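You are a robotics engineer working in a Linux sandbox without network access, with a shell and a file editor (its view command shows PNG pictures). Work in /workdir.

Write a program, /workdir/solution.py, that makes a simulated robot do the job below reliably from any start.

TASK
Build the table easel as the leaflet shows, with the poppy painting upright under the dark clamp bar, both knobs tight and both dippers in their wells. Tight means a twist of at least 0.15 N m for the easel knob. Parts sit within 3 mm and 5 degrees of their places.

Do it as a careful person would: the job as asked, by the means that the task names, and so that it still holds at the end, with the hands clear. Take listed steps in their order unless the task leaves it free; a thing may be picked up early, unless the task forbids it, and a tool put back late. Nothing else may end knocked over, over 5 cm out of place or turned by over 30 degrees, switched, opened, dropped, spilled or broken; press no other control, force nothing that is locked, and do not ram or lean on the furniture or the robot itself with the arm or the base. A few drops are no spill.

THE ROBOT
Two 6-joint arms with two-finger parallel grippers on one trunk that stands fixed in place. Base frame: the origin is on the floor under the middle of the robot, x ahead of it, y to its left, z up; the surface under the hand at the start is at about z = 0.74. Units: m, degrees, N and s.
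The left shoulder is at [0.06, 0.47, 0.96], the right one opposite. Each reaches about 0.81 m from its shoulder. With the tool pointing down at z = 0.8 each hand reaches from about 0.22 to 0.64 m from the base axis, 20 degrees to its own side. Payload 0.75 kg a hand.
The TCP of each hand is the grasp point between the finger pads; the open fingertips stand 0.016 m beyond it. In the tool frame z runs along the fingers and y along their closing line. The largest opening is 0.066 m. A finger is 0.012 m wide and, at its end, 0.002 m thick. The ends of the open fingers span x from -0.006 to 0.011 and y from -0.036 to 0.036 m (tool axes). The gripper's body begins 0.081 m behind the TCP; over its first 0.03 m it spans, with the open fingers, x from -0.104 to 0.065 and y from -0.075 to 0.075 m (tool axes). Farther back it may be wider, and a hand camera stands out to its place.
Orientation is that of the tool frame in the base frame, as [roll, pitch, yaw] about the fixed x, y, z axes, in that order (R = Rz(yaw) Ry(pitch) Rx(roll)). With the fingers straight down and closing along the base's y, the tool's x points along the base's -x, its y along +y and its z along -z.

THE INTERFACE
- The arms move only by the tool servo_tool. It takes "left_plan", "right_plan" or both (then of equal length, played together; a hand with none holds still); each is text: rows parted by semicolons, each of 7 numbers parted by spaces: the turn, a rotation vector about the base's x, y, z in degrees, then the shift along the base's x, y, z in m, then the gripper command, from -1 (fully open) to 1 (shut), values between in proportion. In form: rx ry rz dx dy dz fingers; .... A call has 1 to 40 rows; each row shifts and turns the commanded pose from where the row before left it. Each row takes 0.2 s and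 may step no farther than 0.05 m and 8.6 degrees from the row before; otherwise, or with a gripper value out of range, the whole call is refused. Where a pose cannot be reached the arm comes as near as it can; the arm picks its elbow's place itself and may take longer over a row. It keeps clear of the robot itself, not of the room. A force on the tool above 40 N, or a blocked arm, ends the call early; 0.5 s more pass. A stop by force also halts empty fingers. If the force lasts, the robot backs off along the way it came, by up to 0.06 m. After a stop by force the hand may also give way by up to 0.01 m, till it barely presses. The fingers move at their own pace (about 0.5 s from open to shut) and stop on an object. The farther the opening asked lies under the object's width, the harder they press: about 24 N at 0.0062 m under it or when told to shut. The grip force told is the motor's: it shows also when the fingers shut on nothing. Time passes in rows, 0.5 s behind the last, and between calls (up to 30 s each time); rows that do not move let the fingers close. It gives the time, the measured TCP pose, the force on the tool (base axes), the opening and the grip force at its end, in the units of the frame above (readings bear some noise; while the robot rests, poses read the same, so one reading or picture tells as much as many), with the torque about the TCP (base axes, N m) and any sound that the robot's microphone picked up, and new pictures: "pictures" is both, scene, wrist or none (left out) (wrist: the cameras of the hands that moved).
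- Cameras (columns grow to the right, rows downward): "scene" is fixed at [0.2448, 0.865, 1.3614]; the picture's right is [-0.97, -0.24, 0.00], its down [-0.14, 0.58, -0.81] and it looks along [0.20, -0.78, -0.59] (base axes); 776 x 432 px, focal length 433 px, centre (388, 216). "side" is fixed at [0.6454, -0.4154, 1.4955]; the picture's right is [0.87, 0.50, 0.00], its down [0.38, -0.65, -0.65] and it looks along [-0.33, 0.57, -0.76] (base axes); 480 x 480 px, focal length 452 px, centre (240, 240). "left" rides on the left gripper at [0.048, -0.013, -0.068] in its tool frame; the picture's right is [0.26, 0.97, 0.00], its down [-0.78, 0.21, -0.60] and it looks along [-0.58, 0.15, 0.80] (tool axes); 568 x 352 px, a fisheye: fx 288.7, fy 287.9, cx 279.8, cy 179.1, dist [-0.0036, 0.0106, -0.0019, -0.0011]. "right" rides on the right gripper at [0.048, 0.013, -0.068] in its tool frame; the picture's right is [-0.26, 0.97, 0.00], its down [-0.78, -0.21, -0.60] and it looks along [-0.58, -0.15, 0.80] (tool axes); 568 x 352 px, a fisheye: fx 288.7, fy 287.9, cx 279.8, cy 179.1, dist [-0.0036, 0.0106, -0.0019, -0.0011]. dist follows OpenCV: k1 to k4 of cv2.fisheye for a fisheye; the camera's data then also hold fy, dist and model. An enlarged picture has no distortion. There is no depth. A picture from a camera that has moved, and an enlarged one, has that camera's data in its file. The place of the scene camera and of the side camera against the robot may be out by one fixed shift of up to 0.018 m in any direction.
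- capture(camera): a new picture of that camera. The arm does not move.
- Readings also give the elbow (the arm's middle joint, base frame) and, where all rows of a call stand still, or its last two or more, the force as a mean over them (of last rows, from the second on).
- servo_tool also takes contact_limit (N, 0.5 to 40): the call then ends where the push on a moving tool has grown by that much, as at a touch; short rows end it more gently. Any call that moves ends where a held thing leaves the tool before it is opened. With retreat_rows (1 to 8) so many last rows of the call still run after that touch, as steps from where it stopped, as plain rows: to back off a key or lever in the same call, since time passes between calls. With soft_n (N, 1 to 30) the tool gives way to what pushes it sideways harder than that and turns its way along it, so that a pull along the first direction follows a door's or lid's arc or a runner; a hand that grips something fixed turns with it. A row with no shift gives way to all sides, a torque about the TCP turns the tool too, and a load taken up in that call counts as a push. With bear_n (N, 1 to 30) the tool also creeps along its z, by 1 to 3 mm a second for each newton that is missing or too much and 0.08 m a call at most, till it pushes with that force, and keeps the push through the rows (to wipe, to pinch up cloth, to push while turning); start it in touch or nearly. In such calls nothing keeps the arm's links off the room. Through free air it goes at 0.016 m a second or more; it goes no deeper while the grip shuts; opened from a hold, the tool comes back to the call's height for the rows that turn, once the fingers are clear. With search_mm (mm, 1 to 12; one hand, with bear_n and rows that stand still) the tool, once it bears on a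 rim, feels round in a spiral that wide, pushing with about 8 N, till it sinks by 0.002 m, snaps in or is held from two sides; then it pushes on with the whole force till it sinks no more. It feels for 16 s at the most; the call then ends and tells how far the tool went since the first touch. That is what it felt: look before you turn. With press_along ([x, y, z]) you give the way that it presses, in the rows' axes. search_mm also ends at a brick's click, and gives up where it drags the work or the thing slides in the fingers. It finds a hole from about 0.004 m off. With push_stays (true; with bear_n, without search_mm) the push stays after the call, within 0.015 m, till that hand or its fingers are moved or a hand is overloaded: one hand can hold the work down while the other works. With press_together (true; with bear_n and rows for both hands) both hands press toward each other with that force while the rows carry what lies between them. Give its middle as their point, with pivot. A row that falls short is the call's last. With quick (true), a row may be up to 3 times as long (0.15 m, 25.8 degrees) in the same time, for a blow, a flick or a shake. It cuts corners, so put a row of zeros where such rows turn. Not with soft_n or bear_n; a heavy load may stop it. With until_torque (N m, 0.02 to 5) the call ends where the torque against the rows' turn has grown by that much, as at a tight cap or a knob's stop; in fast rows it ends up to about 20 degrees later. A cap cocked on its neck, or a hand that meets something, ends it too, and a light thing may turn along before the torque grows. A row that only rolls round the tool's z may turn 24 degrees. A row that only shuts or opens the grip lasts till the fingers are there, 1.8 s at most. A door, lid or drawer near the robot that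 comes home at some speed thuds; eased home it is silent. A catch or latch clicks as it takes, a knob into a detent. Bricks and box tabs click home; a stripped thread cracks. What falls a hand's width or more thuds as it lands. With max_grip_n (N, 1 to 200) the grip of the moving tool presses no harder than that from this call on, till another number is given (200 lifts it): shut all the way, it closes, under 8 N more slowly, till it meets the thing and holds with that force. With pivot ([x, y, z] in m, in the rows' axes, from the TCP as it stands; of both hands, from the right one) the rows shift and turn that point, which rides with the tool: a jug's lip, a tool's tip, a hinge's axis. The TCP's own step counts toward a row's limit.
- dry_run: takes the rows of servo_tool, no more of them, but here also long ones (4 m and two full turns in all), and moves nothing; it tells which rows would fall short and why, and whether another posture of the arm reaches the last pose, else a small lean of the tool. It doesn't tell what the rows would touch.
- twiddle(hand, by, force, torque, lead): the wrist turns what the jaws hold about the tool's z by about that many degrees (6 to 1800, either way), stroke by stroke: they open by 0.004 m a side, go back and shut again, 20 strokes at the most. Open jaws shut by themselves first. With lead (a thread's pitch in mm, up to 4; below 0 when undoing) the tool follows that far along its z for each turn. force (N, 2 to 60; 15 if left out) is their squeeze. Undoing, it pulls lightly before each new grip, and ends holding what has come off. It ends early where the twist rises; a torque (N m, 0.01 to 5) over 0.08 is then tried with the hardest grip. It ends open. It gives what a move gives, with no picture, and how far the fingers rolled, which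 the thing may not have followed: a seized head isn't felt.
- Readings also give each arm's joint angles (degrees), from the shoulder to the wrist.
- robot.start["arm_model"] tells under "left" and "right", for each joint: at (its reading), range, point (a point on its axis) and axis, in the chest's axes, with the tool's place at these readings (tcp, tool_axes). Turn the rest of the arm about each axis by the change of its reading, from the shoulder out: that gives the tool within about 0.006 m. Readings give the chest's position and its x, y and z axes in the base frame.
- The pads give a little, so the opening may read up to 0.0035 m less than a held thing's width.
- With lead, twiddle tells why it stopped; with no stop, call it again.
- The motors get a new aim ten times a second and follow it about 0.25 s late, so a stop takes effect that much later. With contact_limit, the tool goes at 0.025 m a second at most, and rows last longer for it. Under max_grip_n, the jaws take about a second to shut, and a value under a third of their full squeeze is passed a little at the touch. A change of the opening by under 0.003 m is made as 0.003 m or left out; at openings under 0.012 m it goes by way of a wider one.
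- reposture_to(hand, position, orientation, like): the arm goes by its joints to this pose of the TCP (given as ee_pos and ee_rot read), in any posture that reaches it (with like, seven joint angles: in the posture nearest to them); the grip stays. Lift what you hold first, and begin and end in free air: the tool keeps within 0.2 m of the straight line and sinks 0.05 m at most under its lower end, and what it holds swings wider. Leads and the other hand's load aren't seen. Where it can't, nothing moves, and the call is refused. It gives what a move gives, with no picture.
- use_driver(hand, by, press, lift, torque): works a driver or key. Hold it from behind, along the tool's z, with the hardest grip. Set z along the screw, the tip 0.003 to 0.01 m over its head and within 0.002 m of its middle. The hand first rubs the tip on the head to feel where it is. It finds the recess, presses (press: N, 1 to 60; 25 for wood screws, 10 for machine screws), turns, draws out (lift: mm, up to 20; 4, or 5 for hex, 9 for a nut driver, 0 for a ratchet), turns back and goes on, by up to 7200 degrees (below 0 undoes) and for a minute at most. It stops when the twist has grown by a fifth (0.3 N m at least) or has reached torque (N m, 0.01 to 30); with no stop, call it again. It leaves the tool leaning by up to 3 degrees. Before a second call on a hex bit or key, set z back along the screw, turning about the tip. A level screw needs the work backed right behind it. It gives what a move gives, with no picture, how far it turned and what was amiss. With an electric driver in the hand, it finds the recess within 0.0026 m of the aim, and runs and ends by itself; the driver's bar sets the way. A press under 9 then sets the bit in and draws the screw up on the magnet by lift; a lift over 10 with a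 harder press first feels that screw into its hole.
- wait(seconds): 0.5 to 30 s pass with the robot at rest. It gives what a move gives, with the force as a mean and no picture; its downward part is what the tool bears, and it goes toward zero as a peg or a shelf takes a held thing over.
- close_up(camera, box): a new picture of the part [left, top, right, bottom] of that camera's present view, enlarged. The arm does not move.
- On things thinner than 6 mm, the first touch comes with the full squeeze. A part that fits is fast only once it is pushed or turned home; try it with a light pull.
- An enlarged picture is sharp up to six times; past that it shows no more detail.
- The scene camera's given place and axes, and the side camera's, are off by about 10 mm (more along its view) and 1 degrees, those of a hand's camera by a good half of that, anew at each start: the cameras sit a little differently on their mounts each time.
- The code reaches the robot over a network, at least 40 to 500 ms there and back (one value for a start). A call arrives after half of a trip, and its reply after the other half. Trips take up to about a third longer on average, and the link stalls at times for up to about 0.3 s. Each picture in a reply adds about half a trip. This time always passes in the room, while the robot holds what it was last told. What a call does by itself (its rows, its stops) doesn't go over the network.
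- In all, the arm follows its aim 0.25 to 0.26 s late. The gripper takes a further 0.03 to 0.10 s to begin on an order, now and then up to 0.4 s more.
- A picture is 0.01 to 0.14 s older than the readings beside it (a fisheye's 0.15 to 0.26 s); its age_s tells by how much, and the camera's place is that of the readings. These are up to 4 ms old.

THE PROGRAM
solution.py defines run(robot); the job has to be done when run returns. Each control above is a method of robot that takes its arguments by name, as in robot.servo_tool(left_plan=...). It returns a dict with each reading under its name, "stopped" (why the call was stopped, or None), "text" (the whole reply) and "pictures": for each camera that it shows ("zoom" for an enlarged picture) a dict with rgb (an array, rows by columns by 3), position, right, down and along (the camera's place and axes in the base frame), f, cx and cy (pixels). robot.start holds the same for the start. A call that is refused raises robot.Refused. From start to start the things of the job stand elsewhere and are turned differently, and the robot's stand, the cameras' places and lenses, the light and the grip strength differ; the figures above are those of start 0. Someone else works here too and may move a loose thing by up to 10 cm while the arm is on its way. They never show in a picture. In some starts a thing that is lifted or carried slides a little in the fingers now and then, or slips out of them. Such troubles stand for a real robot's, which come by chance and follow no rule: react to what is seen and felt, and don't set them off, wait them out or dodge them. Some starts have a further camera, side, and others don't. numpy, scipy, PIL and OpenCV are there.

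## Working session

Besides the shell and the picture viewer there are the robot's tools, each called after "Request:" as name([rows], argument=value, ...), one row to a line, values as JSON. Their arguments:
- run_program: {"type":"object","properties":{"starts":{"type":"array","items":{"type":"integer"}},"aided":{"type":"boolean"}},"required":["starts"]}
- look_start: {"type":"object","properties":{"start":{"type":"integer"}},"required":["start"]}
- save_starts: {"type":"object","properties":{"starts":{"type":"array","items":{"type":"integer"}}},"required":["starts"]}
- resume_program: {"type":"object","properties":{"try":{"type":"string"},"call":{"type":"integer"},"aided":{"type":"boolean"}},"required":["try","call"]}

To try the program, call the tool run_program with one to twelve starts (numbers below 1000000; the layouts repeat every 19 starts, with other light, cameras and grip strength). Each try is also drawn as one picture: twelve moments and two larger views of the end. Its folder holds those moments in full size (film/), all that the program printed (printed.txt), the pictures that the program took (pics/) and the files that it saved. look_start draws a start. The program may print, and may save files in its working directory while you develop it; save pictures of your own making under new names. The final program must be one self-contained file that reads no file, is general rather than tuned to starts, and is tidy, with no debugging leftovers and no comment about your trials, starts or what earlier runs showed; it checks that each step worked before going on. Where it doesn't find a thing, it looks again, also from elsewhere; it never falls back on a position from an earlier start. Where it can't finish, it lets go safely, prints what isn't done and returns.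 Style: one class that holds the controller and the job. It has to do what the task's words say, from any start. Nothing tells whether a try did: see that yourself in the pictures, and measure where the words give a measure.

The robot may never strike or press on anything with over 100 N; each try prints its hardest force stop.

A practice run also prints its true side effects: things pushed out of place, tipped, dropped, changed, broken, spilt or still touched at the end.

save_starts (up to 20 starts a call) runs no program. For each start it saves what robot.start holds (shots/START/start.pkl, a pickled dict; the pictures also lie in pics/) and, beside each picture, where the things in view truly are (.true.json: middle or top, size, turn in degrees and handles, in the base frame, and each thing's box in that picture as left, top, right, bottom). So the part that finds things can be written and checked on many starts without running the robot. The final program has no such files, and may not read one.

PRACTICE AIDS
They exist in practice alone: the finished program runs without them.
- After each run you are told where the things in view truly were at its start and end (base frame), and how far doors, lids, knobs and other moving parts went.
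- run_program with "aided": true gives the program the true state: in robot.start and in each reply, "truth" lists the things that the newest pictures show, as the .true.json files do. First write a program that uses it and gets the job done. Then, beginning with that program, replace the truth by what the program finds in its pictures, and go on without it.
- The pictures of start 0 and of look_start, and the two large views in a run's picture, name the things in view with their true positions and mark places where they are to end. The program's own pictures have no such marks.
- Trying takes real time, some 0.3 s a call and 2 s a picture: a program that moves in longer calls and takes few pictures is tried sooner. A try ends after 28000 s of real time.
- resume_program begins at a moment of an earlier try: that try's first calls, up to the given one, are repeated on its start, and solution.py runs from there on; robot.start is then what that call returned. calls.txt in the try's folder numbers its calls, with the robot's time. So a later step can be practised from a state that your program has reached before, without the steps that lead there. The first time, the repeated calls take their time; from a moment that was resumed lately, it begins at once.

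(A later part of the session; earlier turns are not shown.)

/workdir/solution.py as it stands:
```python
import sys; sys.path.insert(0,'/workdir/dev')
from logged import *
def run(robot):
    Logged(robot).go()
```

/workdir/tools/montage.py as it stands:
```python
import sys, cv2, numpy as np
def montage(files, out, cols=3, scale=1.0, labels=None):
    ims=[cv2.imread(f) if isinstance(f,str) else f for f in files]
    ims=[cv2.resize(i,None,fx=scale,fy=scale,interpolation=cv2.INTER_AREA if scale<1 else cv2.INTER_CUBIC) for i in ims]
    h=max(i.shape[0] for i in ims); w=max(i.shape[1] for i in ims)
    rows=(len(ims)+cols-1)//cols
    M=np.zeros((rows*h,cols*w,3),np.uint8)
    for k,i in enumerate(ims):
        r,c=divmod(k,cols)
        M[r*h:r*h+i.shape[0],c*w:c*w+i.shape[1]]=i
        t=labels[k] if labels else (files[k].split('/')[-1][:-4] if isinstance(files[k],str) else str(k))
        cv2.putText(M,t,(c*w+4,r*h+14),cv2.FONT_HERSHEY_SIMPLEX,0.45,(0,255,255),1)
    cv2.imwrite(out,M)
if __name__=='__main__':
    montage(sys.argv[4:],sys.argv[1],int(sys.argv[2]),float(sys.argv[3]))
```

View /workdir/view/a.png

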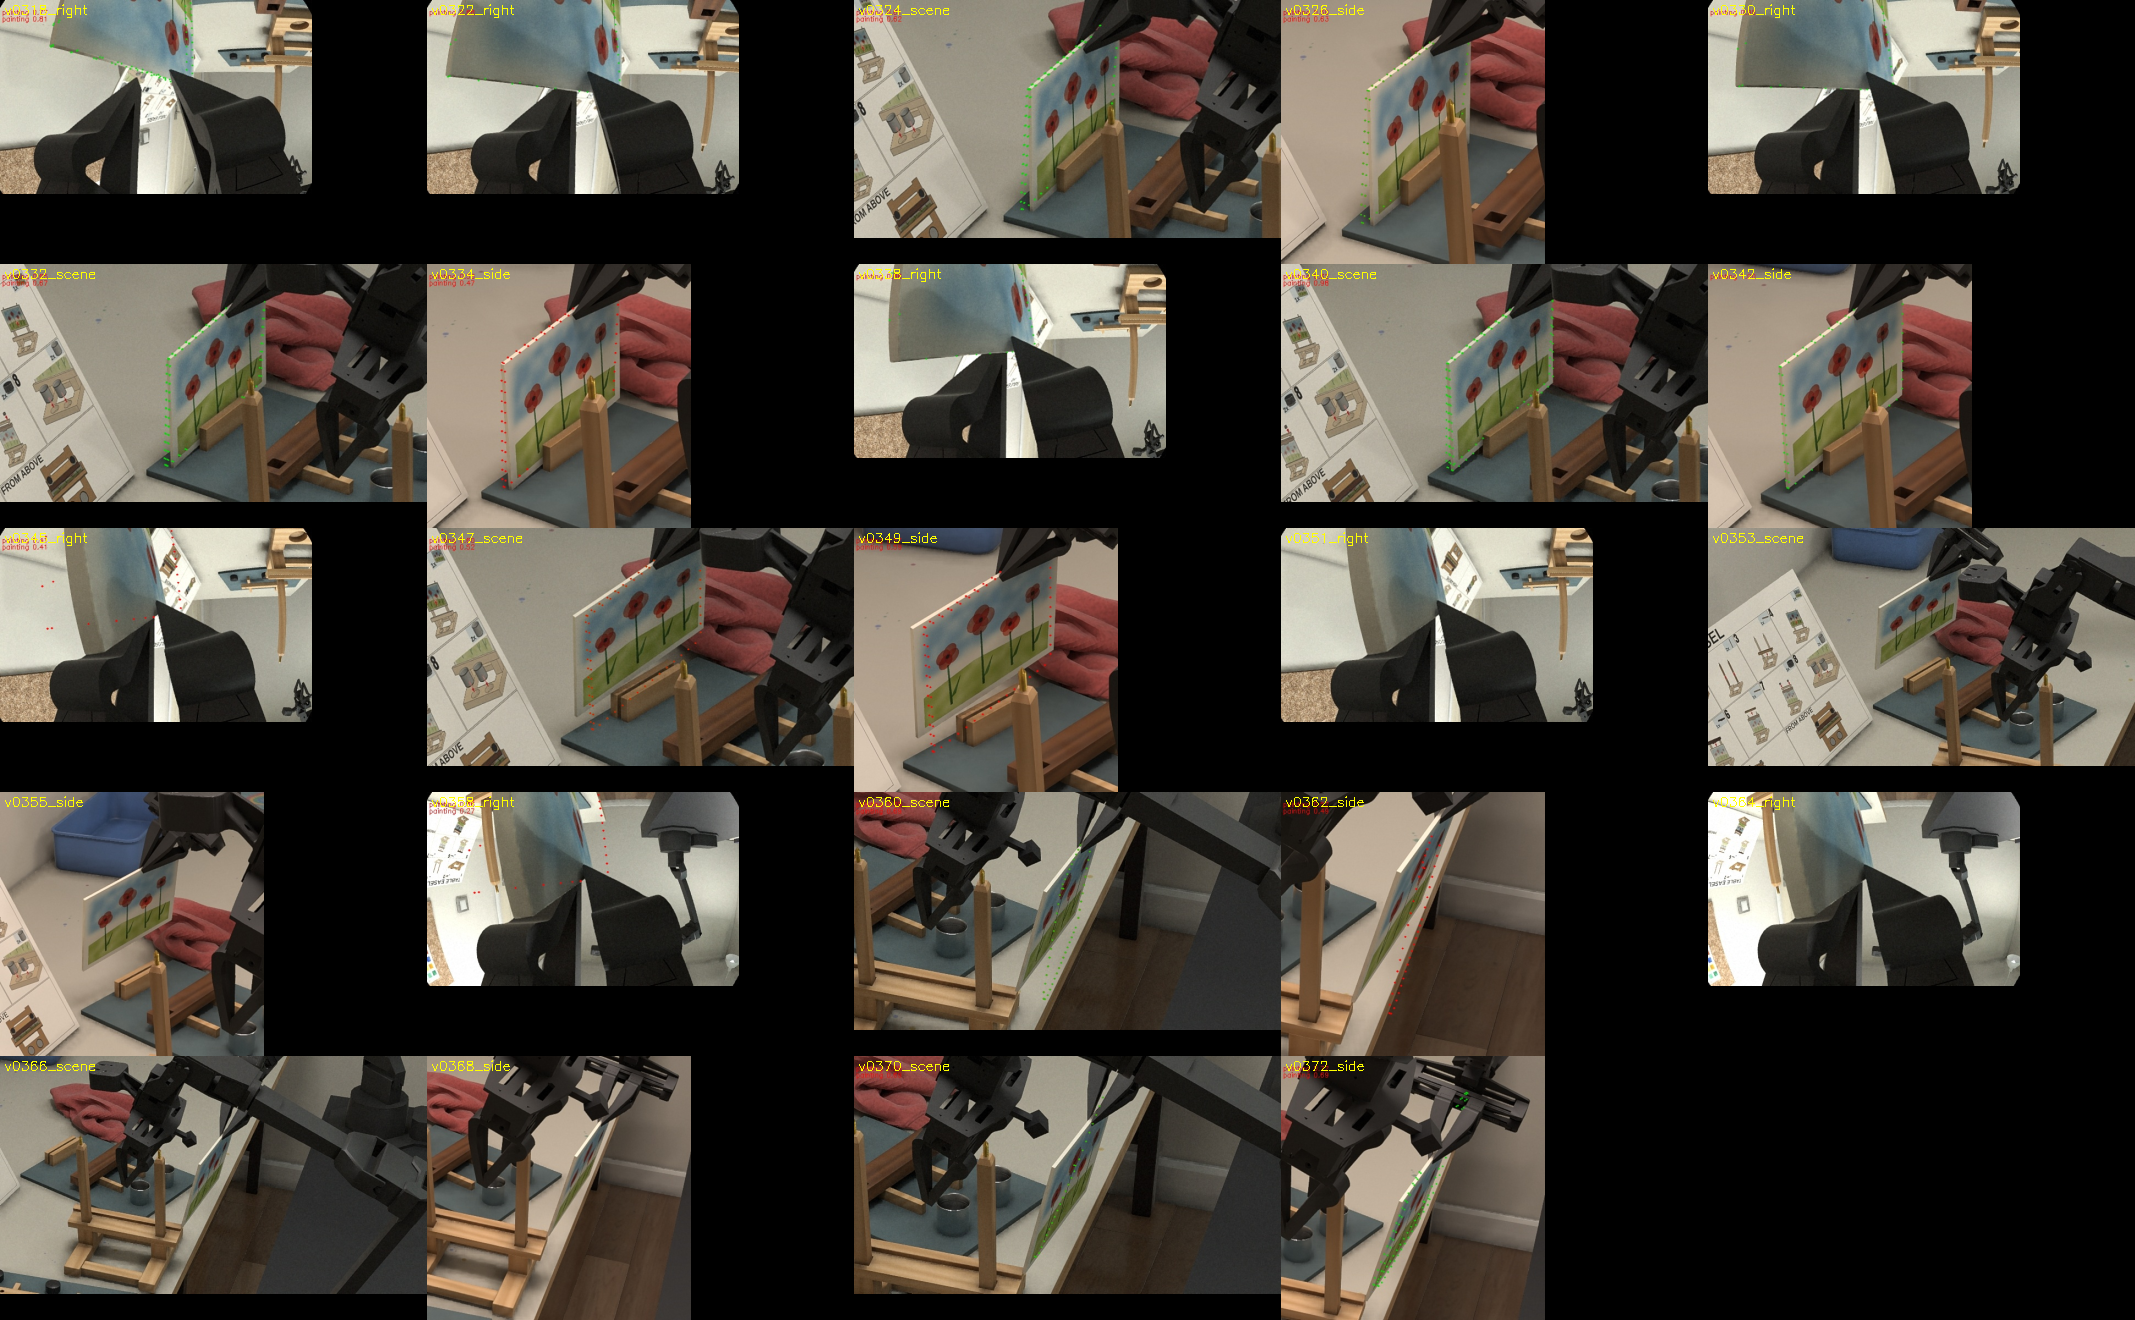

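View /workdir/view/b.png

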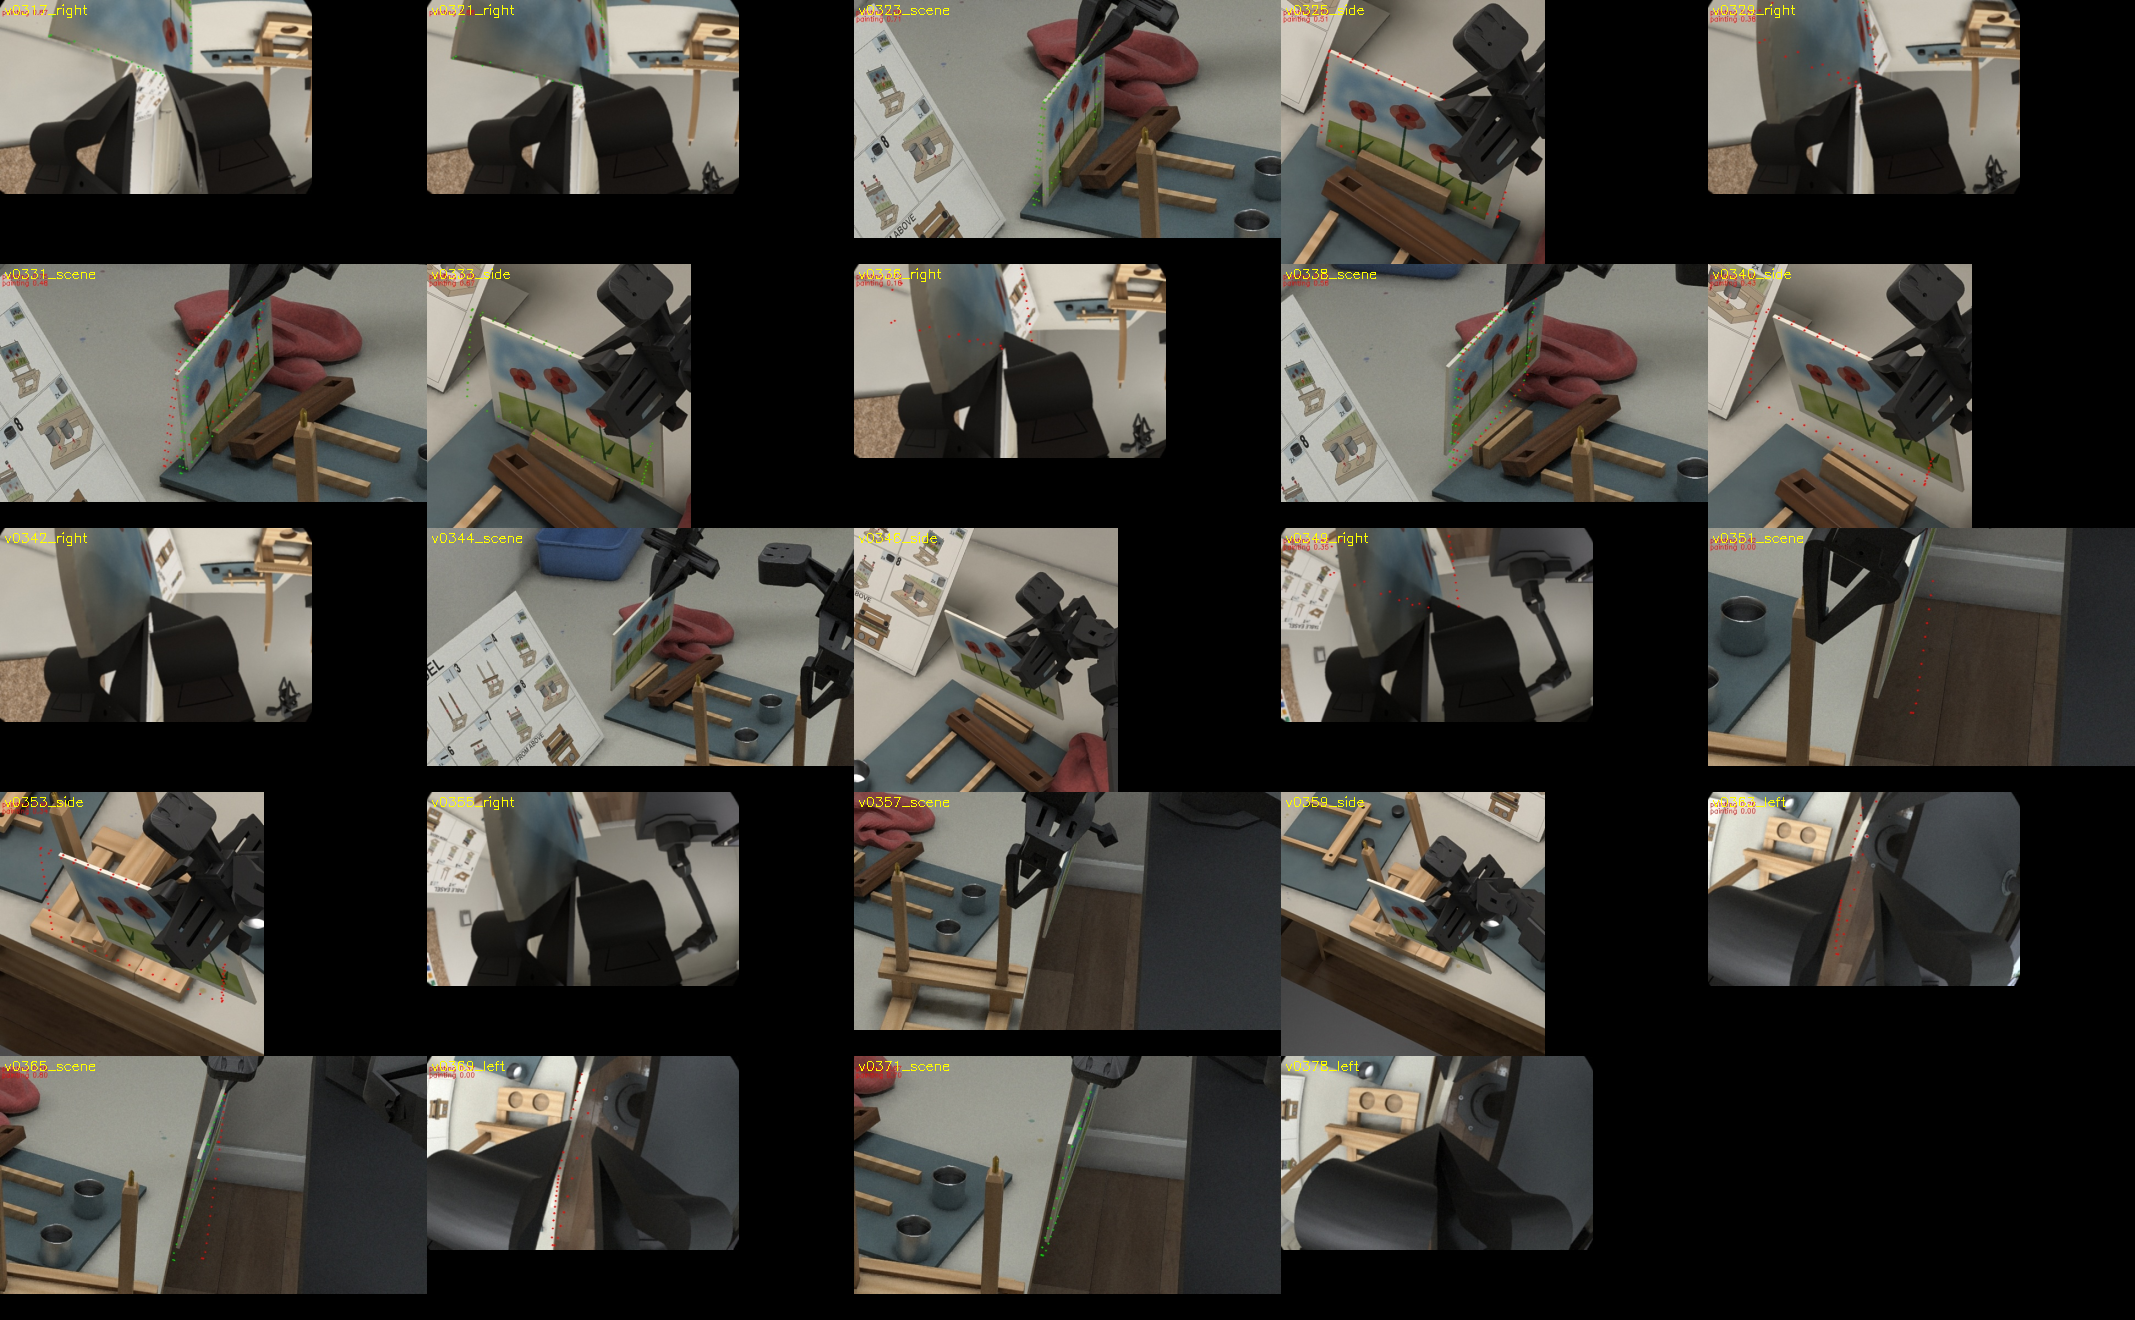

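```bash
cd /workdir/runs/053_start88; python3 /workdir/tools/montage.py /workdir/view/a.png 4 0.85 $(ls v*.jpg | awk -F'[v_]' '$2+0>=757 && $2+0<=815'); cd ../053_start78;  python3 /workdir/tools/montage.py /workdir/view/b.png 4 0.8 $(ls v*.jpg | awk -F'[v_]' '$2+0>=533 && $2+0<=547 || $2+0>=594 && $2+0<=616'); grep -l max_grip /workdir/old/* /workdir/dev/*.py /workdir/runs/*/solution.py 2>/dev/null | head
```

```text
(no output)
```

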